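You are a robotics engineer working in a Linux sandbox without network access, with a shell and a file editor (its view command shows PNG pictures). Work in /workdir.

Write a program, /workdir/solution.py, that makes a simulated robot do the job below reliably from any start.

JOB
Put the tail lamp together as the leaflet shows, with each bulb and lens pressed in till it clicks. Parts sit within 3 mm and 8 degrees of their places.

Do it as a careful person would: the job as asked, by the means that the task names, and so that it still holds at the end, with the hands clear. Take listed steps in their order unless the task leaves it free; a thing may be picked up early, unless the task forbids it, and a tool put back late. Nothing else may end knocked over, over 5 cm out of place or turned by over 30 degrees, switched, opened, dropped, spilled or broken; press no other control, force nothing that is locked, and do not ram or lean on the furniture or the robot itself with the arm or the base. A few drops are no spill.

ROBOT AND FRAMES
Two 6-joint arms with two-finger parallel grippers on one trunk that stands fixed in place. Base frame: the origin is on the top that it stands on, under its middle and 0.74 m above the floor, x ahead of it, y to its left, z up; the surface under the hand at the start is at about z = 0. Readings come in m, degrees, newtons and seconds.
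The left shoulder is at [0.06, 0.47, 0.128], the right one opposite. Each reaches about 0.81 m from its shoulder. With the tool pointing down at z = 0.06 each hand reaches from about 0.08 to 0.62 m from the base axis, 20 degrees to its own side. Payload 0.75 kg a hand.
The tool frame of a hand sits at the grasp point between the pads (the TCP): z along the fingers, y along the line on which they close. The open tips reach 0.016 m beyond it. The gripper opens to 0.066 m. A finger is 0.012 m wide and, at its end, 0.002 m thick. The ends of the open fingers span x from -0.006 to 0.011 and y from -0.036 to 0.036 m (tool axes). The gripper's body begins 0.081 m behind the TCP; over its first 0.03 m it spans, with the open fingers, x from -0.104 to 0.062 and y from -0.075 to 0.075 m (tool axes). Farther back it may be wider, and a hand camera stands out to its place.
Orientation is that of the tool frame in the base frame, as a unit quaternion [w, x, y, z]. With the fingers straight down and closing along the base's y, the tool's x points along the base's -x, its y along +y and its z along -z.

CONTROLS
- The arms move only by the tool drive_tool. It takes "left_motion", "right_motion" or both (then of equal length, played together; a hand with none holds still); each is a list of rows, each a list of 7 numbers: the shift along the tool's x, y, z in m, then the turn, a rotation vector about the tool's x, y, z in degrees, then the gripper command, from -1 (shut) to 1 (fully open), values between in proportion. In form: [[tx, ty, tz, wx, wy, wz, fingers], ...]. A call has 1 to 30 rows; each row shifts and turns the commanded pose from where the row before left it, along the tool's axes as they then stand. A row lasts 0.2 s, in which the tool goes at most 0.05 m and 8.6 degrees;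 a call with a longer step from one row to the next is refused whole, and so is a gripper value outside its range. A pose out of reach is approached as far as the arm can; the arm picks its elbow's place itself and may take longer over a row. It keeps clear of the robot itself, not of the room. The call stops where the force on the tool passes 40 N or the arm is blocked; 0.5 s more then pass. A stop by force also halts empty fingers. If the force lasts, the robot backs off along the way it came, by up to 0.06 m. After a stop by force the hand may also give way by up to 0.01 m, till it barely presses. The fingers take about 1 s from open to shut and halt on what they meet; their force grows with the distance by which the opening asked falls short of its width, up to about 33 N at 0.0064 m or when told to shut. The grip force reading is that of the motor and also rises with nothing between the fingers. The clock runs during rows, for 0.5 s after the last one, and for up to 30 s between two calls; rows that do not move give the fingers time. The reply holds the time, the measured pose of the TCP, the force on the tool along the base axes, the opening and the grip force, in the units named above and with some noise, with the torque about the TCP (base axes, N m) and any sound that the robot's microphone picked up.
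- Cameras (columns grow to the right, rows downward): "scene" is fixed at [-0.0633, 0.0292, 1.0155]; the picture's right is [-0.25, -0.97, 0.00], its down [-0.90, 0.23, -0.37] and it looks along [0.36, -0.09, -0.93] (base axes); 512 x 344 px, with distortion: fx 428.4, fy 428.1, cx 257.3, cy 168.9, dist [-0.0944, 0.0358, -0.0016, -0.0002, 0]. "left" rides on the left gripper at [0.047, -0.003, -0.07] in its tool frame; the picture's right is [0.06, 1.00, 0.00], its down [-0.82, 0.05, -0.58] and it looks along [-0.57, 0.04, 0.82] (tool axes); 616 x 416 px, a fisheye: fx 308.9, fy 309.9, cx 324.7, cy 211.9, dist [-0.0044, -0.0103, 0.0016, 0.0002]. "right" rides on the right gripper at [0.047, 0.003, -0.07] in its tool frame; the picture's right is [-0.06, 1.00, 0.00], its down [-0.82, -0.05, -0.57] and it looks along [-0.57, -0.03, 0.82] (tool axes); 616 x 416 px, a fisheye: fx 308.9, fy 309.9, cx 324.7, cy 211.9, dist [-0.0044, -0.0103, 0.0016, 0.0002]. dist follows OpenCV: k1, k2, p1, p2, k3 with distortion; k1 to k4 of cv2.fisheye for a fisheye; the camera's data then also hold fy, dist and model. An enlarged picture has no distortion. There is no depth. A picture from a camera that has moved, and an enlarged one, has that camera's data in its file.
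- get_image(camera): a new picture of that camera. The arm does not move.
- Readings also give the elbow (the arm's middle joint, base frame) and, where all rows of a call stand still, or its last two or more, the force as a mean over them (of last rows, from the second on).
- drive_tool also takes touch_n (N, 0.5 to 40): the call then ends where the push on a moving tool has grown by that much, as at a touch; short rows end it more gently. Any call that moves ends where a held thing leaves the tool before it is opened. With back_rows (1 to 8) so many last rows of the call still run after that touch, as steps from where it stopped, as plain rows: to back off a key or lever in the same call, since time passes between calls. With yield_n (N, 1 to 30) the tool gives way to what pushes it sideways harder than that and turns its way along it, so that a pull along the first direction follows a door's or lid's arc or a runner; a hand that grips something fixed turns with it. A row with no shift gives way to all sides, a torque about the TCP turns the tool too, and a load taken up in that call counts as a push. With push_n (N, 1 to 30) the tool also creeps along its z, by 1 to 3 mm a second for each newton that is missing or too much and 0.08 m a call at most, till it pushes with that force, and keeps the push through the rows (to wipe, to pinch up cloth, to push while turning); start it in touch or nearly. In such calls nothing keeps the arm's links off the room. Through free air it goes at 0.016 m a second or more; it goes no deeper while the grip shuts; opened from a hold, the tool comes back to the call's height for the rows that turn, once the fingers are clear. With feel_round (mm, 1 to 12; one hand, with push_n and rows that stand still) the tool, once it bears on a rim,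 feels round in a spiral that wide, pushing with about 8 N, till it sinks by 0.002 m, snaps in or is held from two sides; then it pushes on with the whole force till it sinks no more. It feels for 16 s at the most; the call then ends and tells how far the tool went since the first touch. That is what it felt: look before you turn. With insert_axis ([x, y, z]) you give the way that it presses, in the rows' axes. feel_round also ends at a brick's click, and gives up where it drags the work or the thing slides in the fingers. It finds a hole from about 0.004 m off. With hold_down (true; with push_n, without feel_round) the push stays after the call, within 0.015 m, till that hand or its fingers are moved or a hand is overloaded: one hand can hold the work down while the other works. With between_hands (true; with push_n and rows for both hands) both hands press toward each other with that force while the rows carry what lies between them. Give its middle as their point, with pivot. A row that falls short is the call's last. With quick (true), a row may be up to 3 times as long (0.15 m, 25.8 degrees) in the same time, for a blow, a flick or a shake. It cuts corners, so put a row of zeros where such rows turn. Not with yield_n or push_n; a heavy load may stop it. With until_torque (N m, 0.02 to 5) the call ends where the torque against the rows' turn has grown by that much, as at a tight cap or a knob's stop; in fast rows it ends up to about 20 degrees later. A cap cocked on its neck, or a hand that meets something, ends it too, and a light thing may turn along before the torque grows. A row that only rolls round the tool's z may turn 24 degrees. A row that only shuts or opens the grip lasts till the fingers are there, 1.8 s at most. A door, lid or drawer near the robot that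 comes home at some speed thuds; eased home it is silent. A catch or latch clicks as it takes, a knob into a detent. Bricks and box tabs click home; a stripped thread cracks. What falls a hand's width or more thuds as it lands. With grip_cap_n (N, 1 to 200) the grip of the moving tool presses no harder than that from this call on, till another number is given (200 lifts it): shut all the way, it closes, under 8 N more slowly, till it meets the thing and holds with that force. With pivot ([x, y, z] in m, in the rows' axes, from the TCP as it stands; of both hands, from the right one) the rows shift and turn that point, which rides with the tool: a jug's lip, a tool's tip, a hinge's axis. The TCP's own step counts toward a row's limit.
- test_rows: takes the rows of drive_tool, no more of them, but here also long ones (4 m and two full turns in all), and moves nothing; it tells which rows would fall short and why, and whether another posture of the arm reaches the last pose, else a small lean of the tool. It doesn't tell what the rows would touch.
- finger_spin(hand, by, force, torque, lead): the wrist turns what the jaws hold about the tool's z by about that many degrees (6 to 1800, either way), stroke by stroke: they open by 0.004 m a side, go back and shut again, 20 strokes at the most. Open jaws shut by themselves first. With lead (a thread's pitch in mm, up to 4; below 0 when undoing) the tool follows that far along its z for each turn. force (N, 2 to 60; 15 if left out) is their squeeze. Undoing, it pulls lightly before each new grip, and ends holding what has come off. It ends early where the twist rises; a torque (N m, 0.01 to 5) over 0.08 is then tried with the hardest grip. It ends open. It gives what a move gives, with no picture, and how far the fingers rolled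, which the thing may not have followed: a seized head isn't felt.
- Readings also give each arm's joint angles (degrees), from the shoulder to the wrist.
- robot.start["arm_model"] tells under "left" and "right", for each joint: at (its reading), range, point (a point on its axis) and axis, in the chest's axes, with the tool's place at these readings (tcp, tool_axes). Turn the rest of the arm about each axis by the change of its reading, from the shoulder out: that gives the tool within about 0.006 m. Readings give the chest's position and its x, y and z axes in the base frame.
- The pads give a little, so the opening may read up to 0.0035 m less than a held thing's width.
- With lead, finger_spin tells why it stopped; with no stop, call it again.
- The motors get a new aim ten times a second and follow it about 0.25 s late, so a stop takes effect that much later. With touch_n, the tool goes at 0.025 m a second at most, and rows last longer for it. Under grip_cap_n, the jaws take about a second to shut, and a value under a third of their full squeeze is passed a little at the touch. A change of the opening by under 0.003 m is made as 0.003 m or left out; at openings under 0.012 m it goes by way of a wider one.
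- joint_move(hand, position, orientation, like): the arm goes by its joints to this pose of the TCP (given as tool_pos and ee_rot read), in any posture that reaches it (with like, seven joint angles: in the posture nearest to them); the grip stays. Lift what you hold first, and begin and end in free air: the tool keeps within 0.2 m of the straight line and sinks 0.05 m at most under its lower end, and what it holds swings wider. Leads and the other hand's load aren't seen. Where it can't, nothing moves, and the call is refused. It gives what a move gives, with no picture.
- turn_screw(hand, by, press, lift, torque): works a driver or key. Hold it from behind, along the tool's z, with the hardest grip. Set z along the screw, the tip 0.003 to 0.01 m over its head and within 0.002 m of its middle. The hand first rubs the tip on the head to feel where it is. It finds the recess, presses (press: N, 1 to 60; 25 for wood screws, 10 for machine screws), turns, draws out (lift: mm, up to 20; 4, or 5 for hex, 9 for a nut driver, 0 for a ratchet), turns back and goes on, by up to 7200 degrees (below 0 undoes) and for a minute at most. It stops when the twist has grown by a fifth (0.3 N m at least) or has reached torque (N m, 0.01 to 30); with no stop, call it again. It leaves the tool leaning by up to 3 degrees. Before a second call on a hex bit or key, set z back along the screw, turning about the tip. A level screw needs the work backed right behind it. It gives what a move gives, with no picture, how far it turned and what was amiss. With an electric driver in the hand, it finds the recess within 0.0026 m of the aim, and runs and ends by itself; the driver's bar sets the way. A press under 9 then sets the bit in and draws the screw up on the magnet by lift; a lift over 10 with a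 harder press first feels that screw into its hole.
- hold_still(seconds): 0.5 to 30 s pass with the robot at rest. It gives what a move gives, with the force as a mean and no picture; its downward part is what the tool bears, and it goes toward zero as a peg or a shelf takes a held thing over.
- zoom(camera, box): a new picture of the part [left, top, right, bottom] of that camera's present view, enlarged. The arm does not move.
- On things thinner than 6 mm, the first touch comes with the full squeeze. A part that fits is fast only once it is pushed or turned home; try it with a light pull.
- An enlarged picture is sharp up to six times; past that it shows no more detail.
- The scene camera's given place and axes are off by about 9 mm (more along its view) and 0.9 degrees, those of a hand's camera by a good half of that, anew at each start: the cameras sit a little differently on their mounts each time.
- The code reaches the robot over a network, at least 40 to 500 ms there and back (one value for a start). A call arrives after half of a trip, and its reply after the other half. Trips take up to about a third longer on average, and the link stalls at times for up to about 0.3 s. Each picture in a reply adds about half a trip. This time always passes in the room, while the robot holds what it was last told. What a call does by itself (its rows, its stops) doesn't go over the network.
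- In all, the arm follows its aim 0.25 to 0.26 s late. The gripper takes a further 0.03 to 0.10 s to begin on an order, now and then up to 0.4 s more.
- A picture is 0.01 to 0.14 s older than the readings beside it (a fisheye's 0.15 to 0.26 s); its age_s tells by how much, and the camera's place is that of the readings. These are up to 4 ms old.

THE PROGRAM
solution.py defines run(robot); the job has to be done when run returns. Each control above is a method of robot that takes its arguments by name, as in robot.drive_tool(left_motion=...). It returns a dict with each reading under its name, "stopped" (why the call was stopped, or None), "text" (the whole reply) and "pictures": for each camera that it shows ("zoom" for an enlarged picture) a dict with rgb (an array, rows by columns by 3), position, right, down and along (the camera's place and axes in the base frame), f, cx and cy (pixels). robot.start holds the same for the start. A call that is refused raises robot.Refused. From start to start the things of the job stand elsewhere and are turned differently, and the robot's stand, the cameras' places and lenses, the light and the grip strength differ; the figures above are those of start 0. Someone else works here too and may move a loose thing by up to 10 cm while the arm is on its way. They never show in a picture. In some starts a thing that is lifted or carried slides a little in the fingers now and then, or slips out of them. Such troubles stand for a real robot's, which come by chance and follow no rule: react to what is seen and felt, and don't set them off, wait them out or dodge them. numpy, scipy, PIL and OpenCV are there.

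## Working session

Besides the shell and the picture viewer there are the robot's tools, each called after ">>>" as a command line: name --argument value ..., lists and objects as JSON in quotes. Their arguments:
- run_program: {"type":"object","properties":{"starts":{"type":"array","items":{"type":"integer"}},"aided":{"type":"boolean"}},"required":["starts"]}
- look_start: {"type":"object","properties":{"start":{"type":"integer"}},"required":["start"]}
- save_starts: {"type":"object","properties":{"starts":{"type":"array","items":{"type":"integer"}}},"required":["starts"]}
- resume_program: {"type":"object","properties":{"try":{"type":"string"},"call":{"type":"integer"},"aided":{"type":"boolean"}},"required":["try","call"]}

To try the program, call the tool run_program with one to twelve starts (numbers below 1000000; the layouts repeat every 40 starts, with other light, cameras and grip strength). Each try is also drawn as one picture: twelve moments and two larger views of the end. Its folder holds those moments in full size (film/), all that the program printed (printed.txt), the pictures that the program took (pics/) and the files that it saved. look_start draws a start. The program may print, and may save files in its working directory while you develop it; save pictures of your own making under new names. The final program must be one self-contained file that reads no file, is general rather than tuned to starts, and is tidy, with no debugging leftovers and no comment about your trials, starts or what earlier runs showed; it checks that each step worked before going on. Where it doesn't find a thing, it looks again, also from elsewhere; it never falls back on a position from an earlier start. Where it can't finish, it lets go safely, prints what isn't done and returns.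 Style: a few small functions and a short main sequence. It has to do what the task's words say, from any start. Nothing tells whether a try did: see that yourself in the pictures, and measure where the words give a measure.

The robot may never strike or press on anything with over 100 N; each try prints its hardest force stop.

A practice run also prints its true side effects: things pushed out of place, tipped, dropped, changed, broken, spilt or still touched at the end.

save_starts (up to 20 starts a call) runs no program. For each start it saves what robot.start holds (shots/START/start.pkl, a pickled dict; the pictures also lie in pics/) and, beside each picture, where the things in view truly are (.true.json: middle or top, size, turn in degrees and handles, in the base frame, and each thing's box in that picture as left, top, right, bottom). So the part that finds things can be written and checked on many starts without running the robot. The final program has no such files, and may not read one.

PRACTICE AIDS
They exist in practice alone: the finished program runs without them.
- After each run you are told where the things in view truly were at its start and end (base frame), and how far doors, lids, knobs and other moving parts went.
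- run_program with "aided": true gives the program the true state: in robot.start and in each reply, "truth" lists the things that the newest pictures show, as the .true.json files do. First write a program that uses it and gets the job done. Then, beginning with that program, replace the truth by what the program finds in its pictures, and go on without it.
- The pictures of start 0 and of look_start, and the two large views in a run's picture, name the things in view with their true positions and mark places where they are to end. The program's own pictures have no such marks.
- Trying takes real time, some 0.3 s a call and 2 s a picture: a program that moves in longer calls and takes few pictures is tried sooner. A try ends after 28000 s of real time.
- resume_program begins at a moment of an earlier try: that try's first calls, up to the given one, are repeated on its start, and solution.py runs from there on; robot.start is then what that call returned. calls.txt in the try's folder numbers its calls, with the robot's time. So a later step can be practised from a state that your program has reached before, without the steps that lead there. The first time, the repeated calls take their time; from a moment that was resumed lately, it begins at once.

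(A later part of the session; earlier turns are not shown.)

```bash
cd /workdir; cat src/g_plan.py; cat t102.py
```

```text
# ---------------------------------------------------------------- choosing grasps

PAD, BACK = 2.1, 50                                          # the fingertips' middle along the tool's x; the run-up to a grasp
Grip = namedtuple('Grip', 'holds costs width gap')           # tool poses on a part, the width they pinch, the opening before
Carry = namedtuple('Carry', 'cost arm hold grip goal is_seat')


def clears_table(tools, gap):
    return (tools[..., 2, :3] @ hand_shape(gap).corners.T).min(-1) + tools[..., 2, 3] > 1


def pinches(pose, across, width, gap, bites, cost=0, side=0, yaw=0, slide=0):
    """Holds that close along the y of across, at any lean, and that tilt, turn and slide off it by up to so much."""
    steps, up = np.linspace(-1, 1, 7), (pose @ across)[2]
    leans = 5 * (round(heading(up[[2, 0]]) / 5) + np.arange(-13, 14))
    askew = np.unique([(side * u, yaw * v, slide * w) for u in steps for v in steps for w in steps[::3] if u * u + v * v <= 1], axis=0)
    side, yaw, slide, lean, flip, bite = np.array([(*a, *b) for a in askew for b in product(leans, (0, 180), bites)]).T
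    holds = (across @ shift(slide) @ turn('x', side) @ turn('z', yaw) @ turn('y', lean) @ turn('z', flip)
             @ DOWN @ shift(-PAD, 0, bite - TIP))
    costs = cost + np.hypot(side, yaw) / 2 + abs(slide) / 8 + 8 * (1 - bite / bites[0])
    keep = np.union1d(np.flatnonzero(clears_table(pose @ holds, gap)), [0])
    return Grip(holds[keep], costs[keep], width, gap)


def grips(part, pose):
    """The ways to hold a part that lies so: first the plain one, then makeshifts that only serve to shift it."""
    width, bites = part.width, part.bites
    if part.is_bulb:
        up, length = turn('z', heading(pose[2])) @ turn('y', 90), round(2 * part.shape.middle[2])
        yield pinches(pose, shift(z=part.grip) @ up, width, width + 12, bites, side=21)
        yield pinches(pose, shift(z=part.grip - 3) @ up, width, width + 6, bites, 6, side=33, yaw=18, slide=5.5)
        yield pinches(pose, shift(z=length / 2) @ up @ turn('z', 90), length, length + 10, bites, 10, side=9, yaw=12)
        return
    across = shift(z=part.grip) @ turn('z', 90)
    yield pinches(pose, across, width, min(WIDEST, width + 14), bites)
    if part.shape is INDICATOR_LENS:
        yield pinches(pose, shift(z=part.grip), width - 2, WIDEST, bites, 2, side=18, yaw=18)
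    yield pinches(pose, across, width, WIDEST, bites, 2, side=15, yaw=18, slide=part.shape.corners[:, 1].max() - 18)
    if part.shape is not REFLECTOR:
        yield pinches(pose, shift(*part.shape.middle) @ turn('x', 90), 2 * part.shape.middle[2] - 5, WIDEST, bites, 10)
    elif pose[2, 2] > 0:
        yield from (pinches(pose, shift(0, y, 24.5), 2, 14, (2,), 10, yaw=9, slide=8) for y in (-47, 47))


def strain(arm, tools, gap):
    """How awkward it is to come to, and to lift from, each of these tool poses; infinite where that cannot be done."""
    q = arm.ik(np.stack([tools @ shift(z=-BACK), tools, shift(z=BACK + SLIDE + 6) @ tools]))
    spare = np.minimum(q - arm.zero - LOW, HIGH - q + arm.zero).min(0)
    cost = 10 * (np.maximum(0, 1 - spare / (4, 10, 25, 20, 30, 25)) ** 2).sum(-1) + 20 * (1 + tools[..., 2, 2]) + arm.dread(q[1])
    return np.where((spare > 0.6).all(-1) & (np.ptp(q, axis=0) < 60).all(-1) & clears_table(tools, gap), cost, np.inf)


def crowding(bench, arm, part, tool, gap):
    """What it costs that other things lie near the hand on its way to and from a tool pose; loose ones get a wide berth.

    The robot itself keeps the hand off its trunk, and it goes by the read angles.
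    """
    tools = np.array([tool @ shift(z=-BACK), tool @ shift(z=-BACK / 3), tool, shift(z=BACK / 2) @ tool])
    postures = arm.ik(tools)
    room = clearance([body for q in postures for body in arm.bodies(q, gap)], [*ROOM, *bench.bodies(part.name)], 6)
    room = clearance([(HAND_BODY, arm.fk(q - arm.zero)) for q in postures], ROOM[:1], room)
    berth = clearance([(HAND_BODY, tool) for tool in tools], bench.bodies(part.name, 'housing', 'rack', *bench.fitted), 12)
    return (12 - berth) ** 2 / 2 + (6 - room if room > 0.9 else 150 - 40 * room if room > -2 else np.inf)


def with_tightness(bench, part, grip):
    """The grip with each hold made dearer by how little room its open fingers have beside other things."""
    points = Shape(fingers(grip.gap), 4).points
    points = bench.pose(part) @ grip.holds @ np.insert(points[abs(points[:, 2] - 2) < 12], 3, 1, 1).T
    room = np.full(len(points), 5.0)
    for shape, pose in bench.bodies(part.name):
        if clearance([(part.shape, bench.pose(part))], [(shape, pose)]) < 30:
            local = apply(inv(pose), np.hstack(points)[:3].T)
            room = np.minimum(room, shape.distance(local).reshape(len(room), -1).min(1))
    return grip._replace(costs=grip.costs + 2 * (5 - room) ** 2)


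def effort(bench, part, poses, grip):
    """The cost, for each arm, of each hold on the part in these poses; only the 300 likeliest are tried."""
    tools = poses[..., None, :, :] @ grip.holds
    rough = np.array([strain(arm, tools, grip.gap) for arm in bench.arms])
    costs = np.full(rough.shape, np.inf)
    for index in zip(*np.unravel_index(np.argsort(rough + grip.costs, None)[:min(300, np.isfinite(rough).sum())], rough.shape)):
        costs[index] = rough[index] + crowding(bench, bench.arms[index[0]], part, tools[index[1:]], grip.gap)
    return costs


def least(costs):
    return np.unravel_index(costs.argmin(), costs.shape)


def best_holds(grip, costs, count):
    best = np.argsort(costs.min(0))[:min(count, max(1, np.isfinite(costs).any(0).sum()))]
    return grip._replace(holds=grip.holds[best], costs=grip.costs[best]), costs[:, best]


def free_spots(bench, part):
    """Places on the table with room for a part, the nearest to the housing first."""
    disc = Shape([('free', block(part.shape.radius, part.shape.radius, 0, 20, 0.6 * part.shape.radius))], 8)
    spots = [shift(x, y) for x in range(110, 480, 35) for y in range(-385, 386, 35)]
    spots = [spot for spot in spots if clearance([(disc, spot)], bench.bodies(part.name)) > 22]
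    return np.array(sorted(spots, key=lambda spot: norm((spot - bench.housing)[:2, 3] * (1, 0.5)))[:50])


def lay_downs(part, pose):
    """The poses in which a part that lay so may be put down, each with its cost. One that is upside down first goes on its end."""
    if part.is_bulb:
        return [(part.resting(90 - heading(pose[2]) + change), abs(change) / 5) for change in (0, -20, 20, -40, 40)]
    end = 75 if part.shape is REFLECTOR else 90
    return [(part.resting(), 0)] + [(part.lying(turn('x', tilt)), 300) for tilt in (-end, end) if pose[2, 2] < 0.8]


def relays(bench, part, pose, grip, costs):
    """Carries from a pose to a free spot, each with the cost of getting the part from there to its seat added."""
    spots, seats, best = free_spots(bench, part), bench.seats(part, part.release), np.inf
    for lie, extra in lay_downs(part, pose):
        poses = (spots[:, None] @ turn('z', range(0, 360, 24)) @ lie).reshape(-1, 4, 4)
        goals = shift(z=0.5 + min(extra, 8) / 2) @ poses
        onward = next(grips(part, lie))
        onward, onward_costs = best_holds(onward, onward.costs + effort(bench, part, seats, onward).min(1), 30)
        detour = extra + sum(norm((poses - end)[:, None, :2, 3], axis=2) for end in (pose, seats[0])) / 150
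        there = costs[:, None] + detour + np.array([strain(arm, goals[:, None] @ grip.holds, grip.gap) for arm in bench.arms])
        away = onward_costs[:, None] + np.array([strain(arm, poses[:, None] @ onward.holds, onward.gap) for arm in bench.arms])
        hopeless = 200 + norm((poses - seats[0])[:, :2, 3], axis=1)
        at_best = there.min((0, 2)) + np.minimum(away.min((0, 2)), hopeless)
        for n in np.argsort(at_best)[:150]:
            if at_best[n] >= best:
                break
            (a, g), (b, h) = least(there[:, n]), least(away[:, n])
            rest = min(hopeless[n], away[b, n, h] + crowding(bench, bench.arms[b], part, poses[n] @ onward.holds[h], onward.gap))
            cost = there[a, n, g] + crowding(bench, bench.arms[a], part, goals[n] @ grip.holds[g], grip.gap) + rest
            best = min(best, cost)
            yield Carry(cost, bench.arms[a], grip.holds[g], grip, goals[n], False)


def rolling(bench, part):
    """A carry that only rolls a bulb toward the hand: the flat of the shut fingers lies on it, as far beyond it as they reach."""
    pose = bench.pose(part)
    side, yaw, lean, bite = np.array(list(product((-90, 90), range(-20, 21, 10), range(50, 73), range(3, 16)))).T
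    across = turn('z', heading(pose[:, 2]) + side + yaw)
    tools = (shift(*apply(pose, (0, 0, part.grip - 3))) @ across @ turn('y', lean) @ turn('z', 180) @ DOWN
             @ shift(-7.3 - bite / 5 - part.width / 2, 0, bite - TIP))
    grip = Grip(inv(pose) @ tools, 3 * (15 - bite) + abs(yaw) / 5, 0, 0)
    costs = grip.costs + effort(bench, part, pose, grip)
    hand, n = least(costs)
    return Carry(costs.min(), bench.arms[hand], grip.holds[n], grip, shift(*across[n, :3, 0] * bite[n]) @ pose, False)


def plan(bench, part, patience):
    """The best carry for a part: straight to its seat if that costs less than patience, else maybe to a free spot."""
    pose, seats = bench.pose(part), bench.seats(part, part.release)
    ways = (with_tightness(bench, part, grip) for grip in grips(part, pose))
    grip = next(ways)
    costs = grip.costs + effort(bench, part, pose, grip)
    direct = costs[:, None] + effort(bench, part, seats, grip._replace(costs=costs.min(0)))
    hand, way, hold = least(direct)
    tumbled = not part.is_bulb and pose[2, 2] < 0.8
    carries = [Carry(np.inf if tumbled else direct.min(), bench.arms[hand], grip.holds[hold], grip, seats[way], True)]
    if carries[0].cost > patience:
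        makeshifts = [(other, other.costs + effort(bench, part, pose, other)) for other in (ways if costs.min() > 12 else ())]
        grip, costs = min([(grip, costs), *makeshifts], key=lambda pair: pair[1].min())
        carries += relays(bench, part, pose, *best_holds(grip, costs, 200 if tumbled else 60))
    carry = min(carries, key=lambda c: c.cost)
    if np.isinf(carry.cost) and part.is_bulb:
        carry = rolling(bench, part)
    if np.isinf(carry.cost):
        raise Trouble('found no way to take hold of the ' + part.name)
    return carry
from mlib import *
e=[e for e in entries('033_start27') if e['tag'][0]=='examined' and 'stop bulb' in e['line']][-1]
b=bench_at(e,27); part=PARTS[1]; P=e['pose']; a=b.arms[0]; n=np.array([np.sin(np.radians(76.2)),np.cos(np.radians(76.2)),0])
for d in (-8,-4,0,4,8,12,16,22,30):
    b.put(part,shift(*n*d)@P); t=time.time()
    try: c=plan(b,part,30)
    except Trouble as x: print(d,x); continue
    T=b.pose(part)@c.hold
    print(d,round(c.cost),c.grip.width,'lean',round(angle(T[:3,2],(0,0,-1))),'x',T[:3,0].round(2),'q',(a.ik(T)-a.zero).round(1),'way',(c.goal-b.pose(part))[:3,3].round(),'low',apply(T,hand_shape(0).corners)[:,2].min().round(1),'tip',apply(T,(PAD,0,TIP)).round(),'touch',hand_shape(0).distance(apply(inv(T)@b.pose(part),part.shape.points)).min().round(1),round(time.time()-t))
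```

```bash
cd /workdir; cat src/h_work.py
```

```text
# ---------------------------------------------------------------- handling the parts

Load = namedtuple('Load', 'part pose source')                # what a hand holds, its pose on the tool, and the carry back


def holds_on(arm):
    return -5 < arm.gap - arm.load.source.grip.width < 6


def check_hold(arm):
    if not holds_on(arm):
        raise Trouble('the fingers do not hold the ' + arm.load.part.name)


def let_go(bench, arm):
    """Opens the fingers and draws them back; on a bulb they open only a little, lest they wedge in the reflector."""
    part, grip = arm.load.part, arm.load.source.grip
    bench.put(part, bench.pose(part))
    arm.grip(grip.width + 4.5 if part.is_bulb else grip.gap)
    arm.load = None
    arm.glide(arm.tool @ shift(z=-BACK))


def approach(bench, part, carry, views):
    """Comes near a part and looks at it once more from close by; gives the pose of the tool that holds it."""
    arm, before = carry.arm, bench.pose(part)
    bench.park(bench.other(arm))
    bench.travel(arm, arm.ik(before @ carry.hold @ shift(z=-BACK)))
    arm.grip(carry.grip.gap)
    view = bench.look(arm, bench.middle(part), part.shape.radius + 20)
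    slack = np.array([3, 3, 1.5, 4, 4, 3] if part.is_bulb else [3, 3, 1, 0.5, 0.5, 2])
    alone, moved = (best_fit([view], part.shape, guesses, slack, bench.bodies(part.name))
                    for guesses in ([before], shift((9, -9, 0, 0), (0, 0, 9, -9)) @ before))
    alone = unless_beaten(alone, moved, 0.15)
    found = fit([view, *views], part.shape, alone.pose, slack, bench.bodies(part.name), (3, 1.5, 0.7), play=1.5)
    log('pregrasp', part.name, alone.quality, found.quality, untwist(inv(before) @ found.pose), views=[view], pose=found.pose)
    if alone.quality < 0.67:
        raise Trouble(f'the {part.name} is not where it was')
    bench.put(part, found.pose)
    return shift(*apply(found.pose, (0, 0, part.grip)) - apply(before, (0, 0, part.grip))) @ before @ carry.hold


def roll(bench, part, carry, views):
    """Rolls a bulb under the fingers, which go twice as far as it does."""
    arm, way = carry.arm, (carry.goal - bench.pose(part))[:3, 3]
    tool = approach(bench, part, carry, views)
    arm.settle(shift(z=6) @ tool, 1.5, -30 * tool[:3, 2])
    arm.glide(tool, 2, 1)
    log('rolling', way, untwist(inv(tool) @ arm.tool), arm.read)
    arm.glide(shift(*2 * way) @ tool, 2, 1)
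    log('rolled', way, untwist(inv(shift(*2 * way) @ tool) @ arm.tool), arm.read)
    arm.glide(shift(z=BACK) @ arm.tool)


def take(bench, part, carry, views):
    """Grasps a part and lifts it."""
    arm, tool = carry.arm, approach(bench, part, carry, views)
    back = -tool[:3, 2]
    bench.handled.add(part.name)
    arm.settle(shift(*back * 35) @ tool, 1.5, back * 8)
    arm.settle(tool, 1, back * 35, 3)
    arm.grip(0, grip_cap_n=part.squeeze)
    hold = inv(bench.pose(part)) @ arm.tool
    arm.load = Load(part, shift(y=hold[:3, 1] @ (hold - carry.hold)[:3, 3]) @ inv(hold), carry._replace(goal=bench.pose(part)))
    log('gripped', part.name, arm.gap, arm.reply[arm.name + '_finger_force'], untwist(inv(tool) @ arm.tool))
    if not holds_on(arm):
        let_go(bench, arm)
        raise Trouble('the fingers missed the ' + part.name)
    arm.glide(shift(z=BACK) @ arm.tool)
    check_hold(arm)


def set_down(bench, carry):
    """Lays the held part down gently, however it may have slid in the fingers."""
    arm, tool, corners = carry.arm, carry.goal @ carry.hold, carry.arm.load.part.shape.corners
    tool = shift(z=max(0, apply(carry.goal, corners)[:, 2].min() - apply(tool @ arm.load.pose, corners)[:, 2].min())) @ tool
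    bench.park(bench.other(arm))
    bench.travel(arm, arm.ik(shift(z=BACK) @ tool))
    arm.lower(tool, 28)
    let_go(bench, arm)


def watch(bench, arm, goal):
    """Brings the other hand's camera to see the held part go to its goal, over a corner; gives the arms that see it."""
    part, tool = arm.load.part, goal @ inv(arm.load.pose)
    point = apply(goal, (0, 0, part.entry + 4 - part.release))
    own = unit(point - (arm.tool @ arm.mount)[:3, 3])
    later = [body for pose in (tool, tool @ shift(z=-BACK)) for body in arm.bodies(arm.ik(pose), WIDEST)]

    def cost(way, _):
        squareness = abs(np.cos(np.radians(2 * heading(way @ goal[:3, :3]))))
        return abs(angle(way, (0, 0, -1)) - 55) + abs(angle(way, own) - 90) / 2 + 30 * squareness ** 2

    with suppress(Trouble):
        bench.vantage(bench.other(arm), point, 120 + part.shape.radius, cost, 8 if part.is_bulb else part.shape.radius, later)
        return [arm, bench.other(arm)]
    return [arm]


def wedge_roll(view, pose):
    """How far an amber bulb is turned about its axis from this pose, by how its wedge's faces and wires lie across a view."""
    across = np.arange(-75, 76) / 10
    strip = apply(pose @ turn('z', heading(apply(inv(pose), view.eye))), grid(0, across, np.arange(3.5, 7.6, 0.25)))
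    profile = view.tones(view.project(strip), 0.7)[0].mean(1)[12:-12]

    def misfit(roll):
        seen = cast([(AMBER_WEDGE, pose @ turn('z', roll))], view.eye, unit(strip.mean(1) - view.eye))[1]
        zones = [seen == name for name in ('face', 'side', 'wire')] + [(seen == 'table') & (across * s > 0) for s in (-1, 1)]
        shifted = sliding_window_view(gaussian_filter1d(np.float32(zones), 3).T, len(profile), 0).swapaxes(1, 2)
        return norm(shifted @ np.linalg.pinv(shifted) @ profile - profile, axis=(1, 2)).min() * (1 + (roll / 60) ** 2)

    return min(np.arange(-39, 40, 1.5), key=misfit)


def measure(bench, arm, lookers):
    """Finds anew how the part sits in the hand, as the cameras of these arms see it against the housing.

    It may well have slid, and a bulb may have rolled; that it has tilted is believed only if that looks clearly better.
    A lens hides the housing from the hand that holds it.
    """
    part = arm.load.part
    check_hold(arm)
    views = [bench.look(looker, apply(bench.pose(part), (0, 0, 5)), part.shape.radius + 50) for looker in lookers]
    trued = [(looker is not arm or not part.is_lens) and true_up(bench, looker, view) for looker, view in zip(lookers, views)]
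    pose, slack = bench.pose(part), (1, 1, 2, 2, 2, 4) if part.shape is STOP_BULB else (1, 1, 2, 0.05, 0.05, 0.05)

    def part_near(guesses, slack, reaches=(4, 2.5, 1.2, 0.6), axes=None):
        return best_fit(views if trued[0] or not trued[-1] else views[::-1], part.shape, guesses, np.array(slack),
                        bench.bodies(part.name), reaches, axes=axes, play=0.3 if all(trued) and pose[2, 3] < 62 else 0.9)

    found = part_near(shift(z=range(5, -21, -5)) @ pose, slack)
    if part.shape is STOP_BULB:
        found = unless_beaten(found, part_near(found.pose @ turn('z', (-35, -22, -11, 11, 22, 35)), slack, (2.5, 1.2, 0.6)), 0.03)
    pinch = shift(*apply(arm.tool, (PAD, 0, TIP - 3))) @ turn('z', heading(arm.tool[:, 1]) - 90)
    tilted = part_near([pose, *pinch @ turn('y', (-10, 0, 10)) @ inv(pinch) @ found.pose], (3, 1, 3, 3, 8, 4), (6, 4, 2.5, 1.2, 0.6), pinch)
    log('knocked', found.quality, tilted.quality)
    pose, quality = unless_beaten(found, tilted, 0.08)
    if part.shape is AMBER_BULB and pose[2, 3] > part.entry and len(views) > 1:
        pose = pose @ turn('z', wedge_roll(views[1], pose))
    log('measured', part.name, quality, untwist(inv(bench.pose(part)) @ pose), untwist(inv(bench.housing) @ pose), views=views, pose=pose)
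    if quality < 0.55:
        raise Trouble(f'could not see how the {part.name} sits in the hand')
    arm.load = arm.load._replace(pose=inv(arm.tool) @ pose)
    return pose


def line_up(bench, arm, goal, height, lookers, tolerance):
    """Brings the held part to a height over its goal, correcting by what the cameras see."""
    part = arm.load.part
    above = shift(z=height - part.release) @ goal
    for _ in range(4):
        path = arm.ik(np.array([above, goal]) @ inv(arm.load.pose))
        if not all(arm.reaches(q) and clearance(arm.bodies(q), bench.obstacles(arm)) > -3 for q in path):
            raise Trouble(f'the {part.name} sits too far askew in the hand')
        arm.settle(above @ inv(arm.load.pose), 0.7 * tolerance)
        miss = untwist(inv(above) @ measure(bench, arm, lookers))
        if norm(miss[:2]) < tolerance and norm(miss[3:]) < (5 if part.is_bulb else 2):
            return


def is_in(bench, part, pose, height):
    """Whether a part in this pose is in its place, with no corner of its foot higher than this."""
    miss = untwist(inv(bench.home(part) @ shift(z=part.grip / 2)) @ pose @ shift(z=part.grip / 2))
    foot = apply(pose, part.shape.corners[part.shape.corners[:, 2] == 0])
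    return foot[:, 2].max() < height and norm(miss[:2]) < 3.5 and norm(miss[3:6 - part.is_bulb]) < (12 if part.is_bulb else 5)


def insert(bench, part, carry):
    """Lowers the held part into its place, and lets go only when it is seen to be in."""
    arm = carry.arm
    bench.travel(arm, arm.ik(shift(z=part.hover + SLIDE - part.release) @ carry.goal @ carry.hold))
    check_hold(arm)
    lookers = watch(bench, arm, carry.goal)
    measure(bench, arm, lookers)
    line_up(bench, arm, carry.goal, part.hover, lookers, 2)
    for goal in carry.goal @ turn('z', np.array([0, 3, -3]) * part.is_bulb):
        line_up(bench, arm, goal, part.entry + 4, lookers, 0.9)
        bench.link.snaps = 0
        arm.glide(shift(z=-1) @ goal @ inv(arm.load.pose), 3, 2)
        log('lowered', arm.reply[arm.name + '_force'], (bench.pose(part) - carry.goal)[:3, 3])
        went_down = bench.pose(part)[2, 3] < part.release + 4
        if is_in(bench, part, measure(bench, arm, lookers), part.release + 3.5) and went_down or bench.link.snaps:
            return let_go(bench, arm)
        arm.glide(shift(z=part.entry + 4 - bench.pose(part)[2, 3]) @ arm.tool)
    raise Trouble(f'the {part.name} did not go in')


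def check_place(bench, part, arm):
    bench.put(part, bench.home(part))
    view = bench.look(arm, bench.middle(part), part.shape.radius + 50)
    true_up(bench, arm, view)
    found = best_fit([view], part.shape, [bench.pose(part)], np.array([1, 1, 2, 2, 2, 2]), bench.bodies(part.name))
    log('in place', part.name, found.quality, untwist(inv(bench.pose(part)) @ found.pose), views=[view], pose=found.pose)
    if found.quality < (0.77 if part.shape is REFLECTOR else 0.55) or not is_in(bench, part, found.pose, part.seat + 4.5):
        raise Trouble(f'the {part.name} is not in its place')


def press(bench, part):
    """Presses on top of a part with the fingertips, harder and harder, till it snaps in. The reflector only lies in its place."""
    gap, top = 7 if part.is_bulb else 30, shift(z=part.shape.corners[:, 2].max() - part.is_bulb)
    tools = bench.seats(part, part.seat + 1)[0] @ top @ turn('z', range(0, 360, 15)) @ DOWN @ shift(-PAD, 0, -TIP)
    hand, way = least(np.array([strain(arm, tools, gap) + [crowding(bench, arm, part, tool, gap) for tool in tools] for arm in bench.arms]))
    arm, tool = bench.arms[hand], tools[way]
    bench.park(bench.other(arm))
    bench.travel(arm, arm.ik(shift(z=25) @ tool))
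    check_place(bench, part, arm)
    if part.shape is REFLECTOR or bench.link.snaps:
        return
    arm.grip(gap, grip_cap_n=200)
    arm.settle(shift(z=5) @ tool)
    with suppress(Trouble):
        for push in range(4, 37, 4):
            arm.glide(shift(z=-3) @ tool, 3, push)
            log('press', push, arm.reply[arm.name + '_force'], untwist(inv(tool) @ arm.tool)[:3], bench.link.snaps)
            if bench.link.snaps:
                break
    arm.opening = 45
    arm.glide(shift(z=30) @ tool)
    if not bench.link.snaps:
        raise Trouble(f'the {part.name} did not snap in')


def free_hands(bench):
    """Raises and opens both hands; what one still holds is first laid on a free spot."""
    for arm in sorted(bench.arms, key=lambda arm: bool(arm.load)):
        if arm.load and arm.gap < 1.5 and not holds_on(arm):
            bench.put(arm.load.part, shift(z=15 - bench.middle(arm.load.part)[2]) @ bench.pose(arm.load.part))
            arm.load = None
        if arm.tool[2, 3] < 110:
            arm.glide(shift(z=40) @ arm.tool)
        if arm.load:
            part, _, source = arm.load
            grip = source.grip._replace(holds=source.hold[None], costs=np.zeros(1))
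            costs = np.array([[0 if each is arm else np.inf] for each in bench.arms])
            set_down(bench, min([source._replace(cost=1000), *relays(bench, part, source.goal, grip, costs)], key=lambda c: c.cost))
        if arm.opening < WIDEST:
            arm.grip(WIDEST)


def advance(bench, part, attempt):
    """Brings a part to its place and presses it in, or else lays it on a free spot from which that is easier."""
    free_hands(bench)
    views = find(bench, part)
    if not is_in(bench, part, bench.pose(part), part.seat + 4.5) or attempt % 3 == 2 and not bench.link.snaps:
        carry = plan(bench, part, 30 + 15 * attempt)
        log('plan', part.name, carry.arm.name, carry.is_seat, carry.cost, carry.grip.width, round(angle((bench.pose(part) @ carry.hold)[:3, 2], (0, 0, -1))), round(angle((carry.goal @ carry.hold)[:3, 2], (0, 0, -1))), carry.goal[:3, 3])
        if not carry.grip.width:
            return roll(bench, part, carry, views)
        take(bench, part, carry, views)
        if not carry.is_seat:
            return set_down(bench, carry)
        insert(bench, part, carry)
    press(bench, part)
    bench.link.snaps = 0
    bench.fitted.add(part.name)


def install(bench, part):
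    """Fits a part; after a mishap, begins anew, in other postures if it can."""
    for arm in bench.arms:
        arm.mishaps.clear()
    for attempt in range(12):
        try:
            advance(bench, part, attempt)
        except Trouble as trouble:
            log('TROUBLE', part.name, trouble)
            for arm in bench.arms:
                arm.mishaps.append(arm.read)
        if part.name in bench.fitted:
            return
    raise Trouble(f'could not put the {part.name} in')


def retire(bench):
    """Leaves both hands empty and clear of the work."""
    free_hands(bench)
    for arm in bench.arms:
        bench.park(arm)


def run(robot):
    robot = Spy(robot)
    bench = Bench(robot)
    try:
        for step in (unfold, find_fixtures, find_parts):
            persist(step, bench)
        for part in PARTS:
            install(bench, part)
    except Trouble as trouble:
        print(f'Not done: {", ".join(part.name for part in PARTS if part.name not in bench.fitted)} ({trouble}).')
    with suppress(Trouble):
        persist(retire, bench)
```

```bash
cd /workdir; cat src/d_arm.py src/e_bench.py
```

```text
# ---------------------------------------------------------------- the arms

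LOW, HIGH = np.array([(-40, -70, 25, -165, 10, -171), (76.2, 67, 165, 165, 122, 171)])    # joint range in use
FRICTION = np.array([0.28, 0.66, 0.45, 0.1, 0.1, 0.28])      # how far a moving joint trails its aim
SAG = np.array([0, 2.36, 1.65, 2.5, 2, 0]) / 1000            # how far a joint hangs, by its lever
GIVE = np.array([1.33, 0.216, 0.252, 5.7, 1.55, 5.7]) / 1000   # how far a joint gives way, by its torque
PARK = np.array([5, -15, 90, 0, 90, 0])
SLIDE = 18                                                   # room left under a held part, which may slide in the fingers


class Trouble(Exception):
    """A step did not go as meant."""


def persist(step, bench):
    """Takes a step, and after a mishap takes it anew, four times at most."""
    for _ in range(3):
        with suppress(Trouble):
            return step(bench)
    return step(bench)


class Link:
    """The robot's controls. Keeps both arms' readings fresh, counts the snaps that are heard, and takes a refusal as Trouble."""

    def __init__(self, robot):
        self.robot, self.start, self.snaps = robot, robot.start, 0
        self.arms = [Arm(self, 'left'), Arm(self, 'right')]

    def call(self, control, **arguments):
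        try:
            reply = getattr(self.robot, control)(**arguments)
        except self.robot.Refused as refusal:
            raise Trouble(refusal) from refusal
        self.snaps += reply['text'].count('snap')
        for arm in self.arms if control != 'zoom' else ():
            arm.note(reply)
        return reply


class Arm:
    """One arm. Its true joint angles q are the read ones plus zero, which may depart from usual_zero in one posture.

    To bring the read angles to goal, the motors are given an aim that makes up for sag, for the drag of friction,
    and for the bias that is left over. Mount is the camera's pose on the tool.
    """

    def __init__(self, link, name):
        self.link, self.name, self.side = link, name, 1 if name == 'left' else -1
        self.zero, self.usual_zero, self.bias = np.zeros((3, 6))
        self.opening, self.load, self.mishaps = WIDEST, None, []
        self.note(link.start)
        self.goal, self.aim, self.adrift = self.read, self.read, True
        self.mount = inv(self.tool) @ given_pose(link.start['pictures'][name])

    @property
    def q(self):
        return self.read + self.zero

    @property
    def tool(self):
        return self.fk(self.q)

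    def links(self, q):
        upper = shift(60, 470 * self.side, 128) @ turn('z', -self.side * q[0]) @ turn('y', q[1])
        fore = upper @ shift(60, 0, 300) @ turn('y', q[2])
        wrist = fore @ shift(z=300) @ turn('z', -self.side * q[3]) @ turn('y', q[4])
        return upper, fore, wrist, wrist @ turn('z', -self.side * q[5]) @ shift(z=199.7)

    def fk(self, q):
        return self.links(q)[3]

    def ik(self, tool):
        """The joint angles for a tool pose, or for an array of them."""
        x, y, z = np.moveaxis((tool @ (0, 0, -199.7, 1))[..., :3] - (60, 470 * self.side, 128), -1, 0)
        upper = np.hypot(60, 300)
        bend = np.arccos(np.clip((x * x + y * y + z * z - upper ** 2 - 300 ** 2) / (600 * upper), -1, 1))
        pitch = np.arctan2(np.hypot(x, y), z) - np.arctan2(300 * np.sin(bend), upper + 300 * np.cos(bend))
        swing, pitch, bend, crank = heading((x, y)), np.degrees(pitch), np.degrees(bend), heading((300, 60))
        rest = np.moveaxis(turn('y', -pitch - bend) @ turn('z', -swing) @ tool, (-2, -1), (0, 1))
        roll, tip, spin = heading(rest[:, 2]), heading((rest[2, 2], np.hypot(*rest[:2, 2]))), heading((-rest[2, 0], rest[2, 1]))
        return np.stack([-self.side * swing, pitch - crank, bend + crank, -self.side * roll, tip, -self.side * spin], -1)

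    def reaches(self, q, spare=0):
        return ((LOW + spare < q - self.zero) & (q - self.zero < HIGH - spare)).all()

    def dread(self, q):
        """What it costs that joint angles are near those at which a step went wrong."""
        return sum(30 * np.exp(-norm((q - self.zero - read)[..., :5], axis=-1) / 12) for read in self.mishaps)

    def levers(self, q):
        """Each joint's torque (N mm) for a force of 1 N that the tool exerts downward."""
        upper, fore, wrist, tool = self.links(q)
        axes = [(0, 0, 1), upper[:3, 1], fore[:3, 1], -self.side * fore[:3, 2], wrist[:3, 1], -self.side * tool[:3, 2]]
        return -np.cross(axes, [(tool - link)[:3, 3] for link in (upper, upper, fore, wrist, wrist, wrist)])[:, 2]

    def bodies(self, q, gap=None):
        upper, fore, _, tool = self.links(q)
        return [(hand_shape(round(self.gap if gap is None else gap)), tool), (FOREARM, fore), (SHOULDER_TOP, upper)]

    def note(self, reply):
        w, *xyz = reply[self.name + '_ee_rot']
        self.read = self.ik(frame(Rotation.from_quat([*xyz, w]).as_matrix(), np.array(reply[self.name + '_tool_pos']) * 1000))
        self.gap, self.reply = reply[self.name + '_finger_gap'] * 1000, reply

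    def anchor(self):
        """Commands the present pose outright, so that the aim, from which all rows count, is known."""
        self.goal, self.aim = self.read, self.read - SAG * self.levers(self.read)
        pose = self.fk(self.aim)
        *xyz, w = Rotation.from_matrix(pose[:3, :3]).as_quat().tolist()
        self.link.call('joint_move', hand=self.name, position=(pose[:3, 3] / 1000).tolist(), orientation=[w, *xyz],
                       like=np.insert(self.aim, 2, 0).tolist())
        self.adrift = False

    def steps(self, start, end):
        """The rows, in mm, that turn all joints evenly from start to end."""
        count, pace = 1, 25 if self.load else 45
        while True:
            poses = [self.fk(q) for q in np.linspace(start, end, count + 1)]
            steps = np.array([untwist(inv(a) @ b) for a, b in zip(poses, poses[1:])])
            excess = max(norm(steps[:, :3], axis=1).max() / pace, norm(steps[:, 3:], axis=1).max() / 8.4)
            if excess <= 1:
                return list(steps)
            count = int(count * excess) + 1

    def send(self, aims, **options):
        """Leads the arm's aim through these read joint angles."""
        steps = [step for pair in zip([self.aim, *aims], aims) for step in self.steps(*pair)]
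        rows = [[*(step[:3] / 1000).tolist(), *step[3:].tolist(), 2 * self.opening / WIDEST - 1] for step in steps]
        for first in range(0, len(rows), 30):
            self.link.call('drive_tool', **{self.name + '_motion': rows[first:first + 30]}, **options)
            if self.reply['stopped'] or 'out of reach' in self.reply['text']:
                self.give_up(self.reply['stopped'] or 'a pose was out of reach')
        self.aim = aims[-1]

    def follow(self, path, push=0):
        """Moves through these joint angles and comes to rest, pushing down by so many N; then eases off, lest it creep on."""
        aims, drag = [], 0
        for q in path:
            drag, self.goal = np.clip(drag + (q - self.zero - self.goal) / 0.07, -1, 1), q - self.zero
            aims.append(self.goal + (GIVE * push - SAG) * self.levers(q) + FRICTION * drag + self.bias)
        self.send(list(np.minimum(aims + aims[-1:] * 2 + [aims[-1] - FRICTION * drag], HIGH + (0.2, 2, 2, 2, 2, 2))))
        if not push and not self.adrift and norm((self.tool - self.fk(path[-1]))[:3, 3]) > 18:
            self.give_up('something is in the way')
        log('moved', self.name, push, goal=self.goal, read=self.read, aim=self.aim, drag=drag, bias=self.bias, force=self.reply[self.name + '_force'])

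    def glide(self, tool, step=10, push=0):
        """Moves straight to a pose."""
        start = self.fk(self.goal + self.zero)
        way = untwist(inv(start) @ tool)
        count = int(max(norm(way[:3]), 3 * norm(way[3:])) / step) + 1
        self.follow([self.ik(start @ twist(way * k / count)) for k in range(1, count + 1)], push)

    def settle(self, tool, tolerance=0.8, run_up=(0, 0, 8), tries=4):
        """Comes to a pose with a run-up in which every joint moves, and again till the fingertips are within tolerance."""
        goal = self.ik(tool)
        back = self.ik(shift(*run_up) @ tool) - goal
        wiggle = np.copysign(np.maximum(0.5 - abs(back), 0), back)
        for attempt in range(tries):
            self.bias = self.bias + (0.55 * (goal - self.q) if attempt else 0)
            self.follow([goal + back * k + wiggle * k * k for k in (1, 0.6, 0.3, 0.1, 0)])
            miss = ((self.tool - tool) @ (0, 0, TIP, 1))[:3]
            if norm(miss * (1, 1, 0.35)) < tolerance:
                break
            if norm(miss) > 12:
                self.give_up('something is in the way')

    def lower(self, tool, height):
        """Comes down on a pose from this height, step by step, till it is there or is held up."""
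        self.settle(shift(z=height) @ tool, 2)
        error = self.tool[2, 3] - tool[2, 3] - height
        for left in range(height - 4, -1, -4):
            self.glide(shift(z=left - error) @ tool, 2)
            if self.tool[2, 3] - tool[2, 3] > left + 4:
                break

    def give_up(self, why):
        self.goal, self.aim, self.adrift, self.bias = self.read, self.read, True, 0
        self.mishaps.append(self.read)
        raise Trouble(why)

    def grip(self, opening, **options):
        self.opening = min(opening, WIDEST)
        self.send([self.aim], **options)


# ---------------------------------------------------------------- the bench: what is where, and ways round it

def clearance(bodies, obstacles, least=30):
    """How near the bodies come to the obstacles, if nearer than least."""
    edges = np.vstack([apply(pose, np.vstack([shape.corners, shape.points])) for shape, pose in bodies])
    corners = np.vstack([apply(pose, shape.corners) for shape, pose in obstacles])
    for points, (shape, pose) in (*product([edges], obstacles), *product([corners], bodies)):
        near = apply(inv(pose), points[norm(points - apply(pose, shape.middle), axis=1) < shape.radius + least])
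        if len(near):
            least = shape.distance(near).min(initial=least)
    return least


class Bench:
    def __init__(self, robot):
        self.link = Link(robot)
        self.arms = self.link.arms
        self.scene = View(robot.start['pictures']['scene'], given_pose(robot.start['pictures']['scene']))
        self.things = {}                                     # name: (shape, pose)
        self.handled, self.fitted = set(), set()             # the names of the parts that were gripped, and that are in
        self.random = np.random.default_rng(0)

    @property
    def housing(self):
        return self.things['housing'][1]

    def pose(self, part):
        return self.bodies_by_name()[part.name][1]

    def middle(self, part):
        return apply(self.pose(part), part.shape.middle)

    def put(self, part, pose):
        self.things[part.name] = part.shape, pose

    def seats(self, part, height):
        """The two poses in which a part fits its place, with its foot at this height."""
        return self.housing @ shift(0, part.y, height) @ turn('z', (0, 180))

    def home(self, part):
        return min(self.seats(part, part.seat), key=lambda seat: norm(seat - self.pose(part)))

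    def other(self, arm):
        return self.arms[arm is self.arms[0]]

    def bodies_by_name(self):
        return self.things | {arm.load.part.name: (arm.load.part.shape, arm.tool @ arm.load.pose) for arm in self.arms if arm.load}

    def bodies(self, *but):
        """All things, held or not, but for those named."""
        return [body for name, body in self.bodies_by_name().items() if name not in but]

    def look(self, arm, point, radius):
        """An enlarged view of what lies within radius of a point, by an arm's camera or, with no arm, the scene's."""
        name = arm.name if arm else 'scene'
        whole = View(self.link.start['pictures'][name], arm.tool @ arm.mount) if arm else self.scene
        half = np.clip(radius * whole.scale(point), 35, whole.size.min() / 2)
        middle = np.clip(whole.project(point), half, whole.size - half)
        box = np.r_[middle - half, middle + half].round().astype(int).tolist()
        return View(self.link.call('zoom', camera=name, box=box)['pictures']['zoom'], whole.pose, self.screens(arm))

    def screens(self, arm):
        """The bodies of the arms that may hide things from an arm's camera, or from the scene's."""
        bodies = [body for other in self.arms if other is not arm for body in other.bodies(other.q)]
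        return bodies + ([(Shape(fingers(arm.gap), 99), arm.tool)] if arm else [])

    def obstacles(self, arm):
        other = self.other(arm)
        return [*ROOM, *other.bodies(other.q), *self.bodies(arm.load and arm.load.part.name)]

    def room_for(self, arm, path):
        """The least clearance of an arm and its load along a path; none at all if that is out of reach."""
        if not all(arm.reaches(q) for q in path):
            return -np.inf
        bodies = [body for q in path for body in arm.bodies(q)]
        bodies += [(arm.load.part.shape, shift(z=z) @ arm.fk(q) @ arm.load.pose) for q in path if arm.load for z in (0, -SLIDE / 2)]
        return clearance(bodies, self.obstacles(arm))

    def travel(self, arm, goal):
        """Takes the arm through free air to these joint angles, by way of another posture if need be."""
        first, arm.zero, arm.bias = 20 * arm.adrift, arm.usual_zero, 0
        if arm.adrift or arm.tool[2, 3] > 150:
            arm.anchor()

        def room(path):
            poses = [arm.fk(q) for q in path]
            low = min(apply(tool, (0, 0, TIP))[2] for tool in poses) - min(60, arm.tool[2, 3] - 22, arm.fk(goal)[2, 3] - 22)
            return self.room_for(arm, path) if low > 0 else -np.inf

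        def leg(start, end):
            return list(np.linspace(start, end, int(abs(end - start)[:5].sum() / 3 + abs(end - start)[5] / 8) + 2)[1:])

        start = np.clip(arm.q, LOW + arm.zero + 0.1, HIGH + arm.zero - 0.1)
        margin = min(12, max(0, room([goal]) - 2), self.room_for(arm, [start]) - 2)
        for attempt in range(first, 250):
            spread = min(1, attempt / 60) * np.array([25, 20, 25, 30, 30, 80])
            via = start + (goal - start) * self.random.uniform(0, 1, 6) + self.random.normal(0, spread) - spread * [0, 0.4, 0.4, 0, 0, 0]
            stops = [via, via, goal] if attempt else [goal]
            if room(stops[:1]) > margin and room(leg(start, stops[0])) > margin and room(leg(stops[0], goal)) > margin:
                return arm.follow(stops)
        raise Trouble('found no free way')

    def park(self, arm):
        if abs(arm.q - PARK).max() > 5:
            self.travel(arm, PARK)

    def vantage(self, arm, point, distance, cost, spare=45, others=()):
        """Moves the arm's camera to a free view of a point: the one whose line of sight and posture cost least."""
        yaw, lean, side, farther = np.array(list(product(range(0, 360, 15), range(-60, 61, 10), (-20, 0, 20), (1, 1.3, 1.7)))).T
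        tools = turn('z', yaw) @ turn('x', side) @ turn('y', lean) @ DOWN
        ways = tools[:, :3, :3] @ unit(apply(arm.mount, (0, -27, 100)) - arm.mount[:3, 3])
        eyes = point - ways * distance * farther[:, None]
        postures = arm.ik(shift(*(eyes - tools[:, :3, :3] @ arm.mount[:3, 3]).T) @ tools)
        costs = abs(side) / 4 + 40 * farther + abs(postures - arm.q).max(1) / 20
        costs = {n: costs[n] + cost(ways[n], q) for n, q in enumerate(postures) if arm.reaches(q, 1.5) and ways[n, 2] < -0.3}

        def is_free(n):
            q, hidden = postures[n], cast(self.obstacles(arm), eyes[n], ways[n][None])[0] < distance * farther[n] - spare
            return not hidden and arm.fk(q)[2, 3] > 60 and clearance(arm.bodies(q), [*self.obstacles(arm), *others]) > 16

        for _ in range(3):
            with suppress(Trouble, StopIteration):
                best = next(filter(is_free, sorted(costs, key=lambda n: costs[n] + arm.dread(postures[n]))))
                del costs[best]
                return self.travel(arm, postures[best])
        raise Trouble('found no free view')
```

```bash
cd /workdir; cat src/a_geom.py src/c_shapes.py; cat src/z_log.py
```

```text
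"""Puts the tail lamp together: reflector, stop bulb, amber bulbs, stop lens, indicator lenses.

Lengths are in mm, angles in degrees, and poses are 4 x 4 matrices in the base frame.
"""
from collections import namedtuple
from contextlib import suppress
from functools import cache
from itertools import product

import cv2
import numpy as np
from numpy.lib.stride_tricks import sliding_window_view
from numpy.linalg import inv, norm
from scipy.ndimage import gaussian_filter1d
from scipy.optimize import least_squares
from scipy.spatial import ConvexHull
from scipy.spatial.transform import Rotation


# ---------------------------------------------------------------- geometry

def frame(rot=np.eye(3), pos=(0, 0, 0)):
    pose = np.eye(4)
    pose[:3, :3], pose[:3, 3] = rot, pos
    return pose


def shift(x=0, y=0, z=0):
    pose = np.zeros((*np.broadcast(x, y, z).shape, 4, 4)) + np.eye(4)
    pose[..., 0, 3], pose[..., 1, 3], pose[..., 2, 3] = x, y, z
    return pose


def turn(axis, angle):
    i, j = {'x': (1, 2), 'y': (2, 0), 'z': (0, 1)}[axis]
    pose = np.zeros((*np.shape(angle), 4, 4)) + np.eye(4)
    pose[..., i, i] = pose[..., j, j] = np.cos(np.radians(angle))
    pose[..., j, i] = np.sin(np.radians(angle))
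    pose[..., i, j] = -pose[..., j, i]
    return pose


def twist(v):
    """The pose given by a shift and a rotation vector."""
    return frame(Rotation.from_rotvec(v[3:], degrees=True).as_matrix(), v[:3])


def untwist(pose):
    return np.r_[pose[:3, 3], Rotation.from_matrix(pose[:3, :3]).as_rotvec(degrees=True)]


def apply(pose, points):
    return np.asarray(points) @ pose[:3, :3].T + pose[:3, 3]


def grid(x, y, z):
    """The points with these coordinates; two of them are ranges."""
    return np.stack(np.meshgrid(x, y, z, indexing='ij'), -1).squeeze()


def unit(v):
    return v / (norm(v, axis=-1, keepdims=True) + 1e-12)


def heading(v):
    return np.degrees(np.arctan2(v[1], v[0]))


def angle(a, b):
    return np.degrees(np.arccos(np.clip(unit(np.array(a)) @ unit(np.array(b)), -1, 1)))


DOWN = turn('y', 180)


# ---------------------------------------------------------------- the things

def ring(half_x, half_y, z, cut=0, x=0, y=0):
    """The corners of a level rectangle, cut off by so much."""
    return [(x + i * a, y + j * b, z) for i in (-1, 1) for j in (-1, 1) for a, b in ((half_x - cut, half_y), (half_x, half_y - cut))]


def block(half_x, half_y, low, high, cut=0, x=0, y=0):
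    return ring(half_x, half_y, low, cut, x, y) + ring(half_x, half_y, high, cut, x, y)


def capped(material, corners):
    """A solid whose top counts as another material, so that the edges round the top belong to the outline."""
    top = max(z for _, _, z in corners)
    return [(material, corners), (material + ' top', [(x, y, z + d) for x, y, z in corners if z == top for d in (-0.02, 0.02)])]


def housing_shape():
    solids = [('wood', block(49.9, 140, 0.8, 10)), ('wall', block(32, 119.1, 15.6, 19.3)), ('floor', block(26, 113.1, 19, 20.85))]
    for s in (-1, 1):
        section = (30.9, 19), (30.9, 32.4), (28, 32.4), (26, 26.4), (26, 19)
        solids += capped('wall', [(s * x, y, z) for x, z in section for y in (-118, 118)])
        for section in (((118, 19), (118, 32.4), (115.1, 32.4), (113.1, 26.4), (113.1, 19)),
                        ((63.05, 19), (63.05, 26.4), (61.05, 32.4), (56.05, 32.4), (54.05, 26.4), (54.05, 19))):
            solids += capped('wall', [(x, s * y, z) for y, z in section for x in (-30, 30)])
        solids += capped('socket', block(5.05, 8.5, 20.85, 31.4, y=s * SIDE_SOCKET))
    return Shape(solids + capped('socket', block(5.5, 11, 20.85, 31.4)), 4)


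def bulb_shape(glass, profile, base, half_thick, half_wide, *wires):
    """A bulb that stands on the tip of its wedge; the profile gives the glass's radius by height."""
    around = np.radians(np.arange(0, 360, 20))
    return Shape([(glass, [(r * np.cos(a), r * np.sin(a), z) for z, r in profile for a in around]),
                  (base, ring(half_thick - 0.5, half_wide - 0.7, 0) + block(half_thick, half_wide, 1.6, 12.5)),
                  *[('wire', corners) for corners in wires]], 1.2)


def lens_shape(colour, half_y, height):
    return Shape([(colour, block(25.7, half_y - 3.3, 0, 8, 4)),
                  (colour, ring(29, half_y, 7, 5.5) + ring(27.7, half_y - 1.3, height - 1.7, 3.4) + ring(26.7, half_y - 2.3, height, 2.9))])


def fingers(gap):
    """Each finger tapers to its tip, and its inner face leans inward."""
    return [('finger', [(x, s * (gap / 2 + y), TIP) for x in (-2.9, 7.1) for y in (0, 1.7)]
             + [(x, s * (gap / 2 + y), -62) for x in (-31.2, 22.3) for y in (8, 37)]) for s in (-1, 1)]


@cache
def hand_shape(gap):
    return Shape(fingers(gap) + BODY, 10)


SIDE_SOCKET, TIP, WIDEST = 88.05, 16, 66
HOUSING = housing_shape()
RACK = Shape([('wood', block(27.5, 80, 0, 8))] + [('rack', block(9, half, 8, 21, y=y)) for y, half in ((-50, 11), (0, 14), (50, 11))], 4)
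LEAFLET = Shape([('paper', ring(1, 210, 0, x=-95) + ring(1, 210, 265, x=38)), ('stand', ring(94, 208, 0, x=2) + ring(1, 208, 262, x=40))], 10)
REFLECTOR = Shape([*capped('chrome', ring(11, 17, 0) + block(21.6, 48.1, 19.2, 25.99, 5)),
                   ('hollow', ring(9.5, 15.5, 2) + block(19.5, 46, 21, 26.02, 4)), ('hollow', block(6, 11.8, -0.02, 2.02))], 2.5)
STOP_BULB = bulb_shape('glass', ((12.1, 8.15), (24.1, 13.1), (34, 13), (41, 10.35), (45.8, 3.5)), 'wedge', 2.55, 7.9,
                       block(0.33, 0.33, 13, 33.2, y=-3.8), block(0.33, 0.33, 13, 33.2, y=3.8), block(0.25, 3.8, 32.9, 33.4))
AMBER_BULB = bulb_shape('amber', ((12, 4.75), (19.6, 7.6), (31.1, 7.45), (34.9, 6.05), (37.7, 2.3)), 'amber', 1.35, 4.75)
AMBER_WEDGE = Shape([('face', block(1.35, 4.75, 0, 12)), ('side', block(1.34, 4.76, 0, 12))]
                    + [('wire', block(1.36, 0.25, 0, 12, y=y)) for y in (-2.37, 2.37)])
STOP_LENS, INDICATOR_LENS = lens_shape('red', 57, 45.7), lens_shape('amber', 28, 39)

BODY = [('arm', corners) for corners in (block(46, 79, -115, -77, x=8), block(39, 30, -139, -84, x=-69),
                                         block(22, 24, -115, -80, x=46), block(6, 8, -82, -64, x=47), block(39, 39, -225, -111))]
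HAND_BODY = Shape(BODY, 10)
FOREARM = Shape([('arm', block(30, 45, -25, 300))], 25)
SHOULDER_TOP = Shape([('arm', block(50, 60, 250, 310, x=30))], 60)
WALL = Shape([('room', block(200, 900, 0, 900, x=200))], 900)
TRUNK = Shape([('arm', block(30, 30, 0, 900, 17)), ('arm', block(50, 50, 0, 60, 29))]
              + [('arm', corners) for y in (-470, 470) for corners in (block(106, 106, 0, 25, 62, 60, y), block(90, 90, 0, 175, 53, 60, y))], 900)
ROOM = [(TRUNK, np.eye(4)), (Shape([('table', block(900, 900, -200, 0)), ('room', block(900, 200, 0, 900, y=-812))], 900), np.eye(4))]


class Part(namedtuple('Part', 'name shape tint period width grip bites squeeze y hover entry release seat')):
    """A part: its colour, after how many degrees of yaw it looks the same, how it is held, and where it goes.

    It is held across its width at the height grip, with the fingertips one of bites beyond. Its foot clears all in
    the housing at the height hover, enters its place at entry, may be let go at release, and is home at seat.
    """

    @property
    def is_bulb(self):
        return 'bulb' in self.name

    @property
    def is_lens(self):
        return 'lens' in self.name

    def lying(self, tilt):
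        """Its pose on the table, tilted so, with its middle over the origin."""
        pose = tilt @ shift(*-self.shape.middle)
        return shift(z=-apply(pose, self.shape.corners)[:, 2].min()) @ pose

    def resting(self, roll=0):
        return self.lying(turn('x', 90 * self.is_bulb) @ turn('z', roll))

    def tumbles(self):
        """The other poses in which a fall may leave it: on any side, on the table or the housing, or aslant over an edge."""
        sides = [] if self.is_bulb else [turn('y', 61)] if self.shape is REFLECTOR else [turn('y', 90), turn('x', 90)]
        flat = [self.lying(side) for side in sides + [DOWN] * bool(sides)]
        aslant = [self.lying(turn(axis, 25) @ self.resting()) for axis in 'xy'[:2 - self.is_bulb]]
        return flat + [shift(z=self.seat)] + [shift(z=26) @ pose for pose in flat or [self.resting()]] + [shift(z=z) @ pose for pose in aslant for z in (4, 24)]


GREY, AMBER, RED = (0, 0), (0.24, 0.23), (0.48, 0)
PARTS = [Part('reflector', REFLECTOR, GREY, 180, 43, 22, (12, 9, 6, 2), 20, 0, 50, 31.4, 25, 20.85),
         Part('stop bulb', STOP_BULB, GREY, 360, 26, 32, (9, 7, 4), 20, 0, 58, 31.4, 25, 20.2),
         Part('left amber bulb', AMBER_BULB, AMBER, 360, 15, 25.5, (5.5, 4.2, 3), 20, SIDE_SOCKET, 52, 31.4, 23.5, 20.2),
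         Part('right amber bulb', AMBER_BULB, AMBER, 360, 15, 25.5, (5.5, 4.2, 3), 20, -SIDE_SOCKET, 52, 31.4, 23.5, 20.2),
         Part('stop lens', STOP_LENS, RED, 180, 57, 25, (8, 4), 30, 0, 80, 47, 27.3, 26.2),
         Part('left indicator lens', INDICATOR_LENS, AMBER, 90, 57, 22, (8, 4), 30, SIDE_SOCKET, 82, 32.4, 27.3, 26.2),
         Part('right indicator lens', INDICATOR_LENS, AMBER, 90, 57, 22, (8, 4), 30, -SIDE_SOCKET, 82, 32.4, 27.3, 26.2)]


import pickle
np.set_printoptions(precision=1,suppress=True,linewidth=200)
LOG=[];BENCH=[];CLOCK=[None];TEXT=open('log.txt','w');PK=open('log.pkl','wb')
def log(*a,view=None,views=None,show=False,**k):
    t=CLOCK[0].time if CLOCK[0] else 0
    a=tuple(str(x) if isinstance(x,Exception) else x for x in a)
    if a[0]=='tint': return
    if a[0]=='moved': pickle.dump(dict(tag=a,line=f'{CLOCK[0].calls} moved',views=[],**k),PK); return
    line=f'{CLOCK[0].calls if CLOCK[0] else 0} {t:.0f}s '+' '.join(str(round(x,2)) if isinstance(x,float) else str(x) for x in a)
    if a[0] in('measured','in place','examined') and CLOCK[0].truth:
        c=apply(k['pose'],[p for p in PARTS if p.name==a[1]][0].shape.middle); T=[t for t in CLOCK[0].truth if a[1].replace('left ','').replace('right ','') in t['name']]
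        if T: t=min(T,key=lambda t:norm(np.array(t['centre'])*1000-c)); line+=f" TRUE {(np.array(t['centre'])*1000).round()} {t['yaw']} {t['tilt']} {t['foot_top_z']}"
    TEXT.write(line+'\n'); TEXT.flush()
    if show: print(line)
    LOG.append(dict(tag=a,line=line,views=[(v.call,v.pose.copy()) for v in (views or ([view] if view else []))],arms=[(a.q,a.gap) for a in BENCH[0].arms] if BENCH else None,zeros=[a.zero for a in BENCH[0].arms] if BENCH else None,mounts=[a.mount for a in BENCH[0].arms] if BENCH else None,things={n:b[1] for n,b in BENCH[0].bodies_by_name().items()} if BENCH else None,true=CLOCK[0].truth if CLOCK[0] else None,**k))
    pickle.dump(LOG[-1],PK); PK.flush()
class Spy:
    def __init__(s,robot): s.r=robot; s.start=robot.start; s.Refused=robot.Refused; s.calls=0; s.time=0; s.truth={}; CLOCK[0]=s; s.see(robot.start)
    def see(s,r):
        s.time=r.get('time_s',s.time)
        if r.get('truth'): s.truth=r['truth']
    def __getattr__(s,n):
        def f(**k):
            r=getattr(s.r,n)(**k); s.calls+=1; s.see(r)
            for p in r.get('pictures',{}).values(): p['call']=s.calls
            x=[l for l in r['text'].split('\n') if not l.startswith(('left_','right_','chest','time_s','right joints','left joints','head pan'))]
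            if x and n not in('zoom','get_image','test_rows'): log('told',n,x)
            return r
        return f
_init=View.__init__
def _vinit(self,picture,pose,arms=()): _init(self,picture,pose,arms); self.call=picture.get('call',0)
View.__init__=_vinit
_binit=Bench.__init__
def _bi(self,robot): _binit(self,robot); BENCH[:]=[self]
Bench.__init__=_bi
_run=run
def run(robot):
    import traceback
    try: _run(robot)
    except Exception as e: TEXT.write(traceback.format_exc()); TEXT.flush(); print('CRASH',repr(e)[:100])
```

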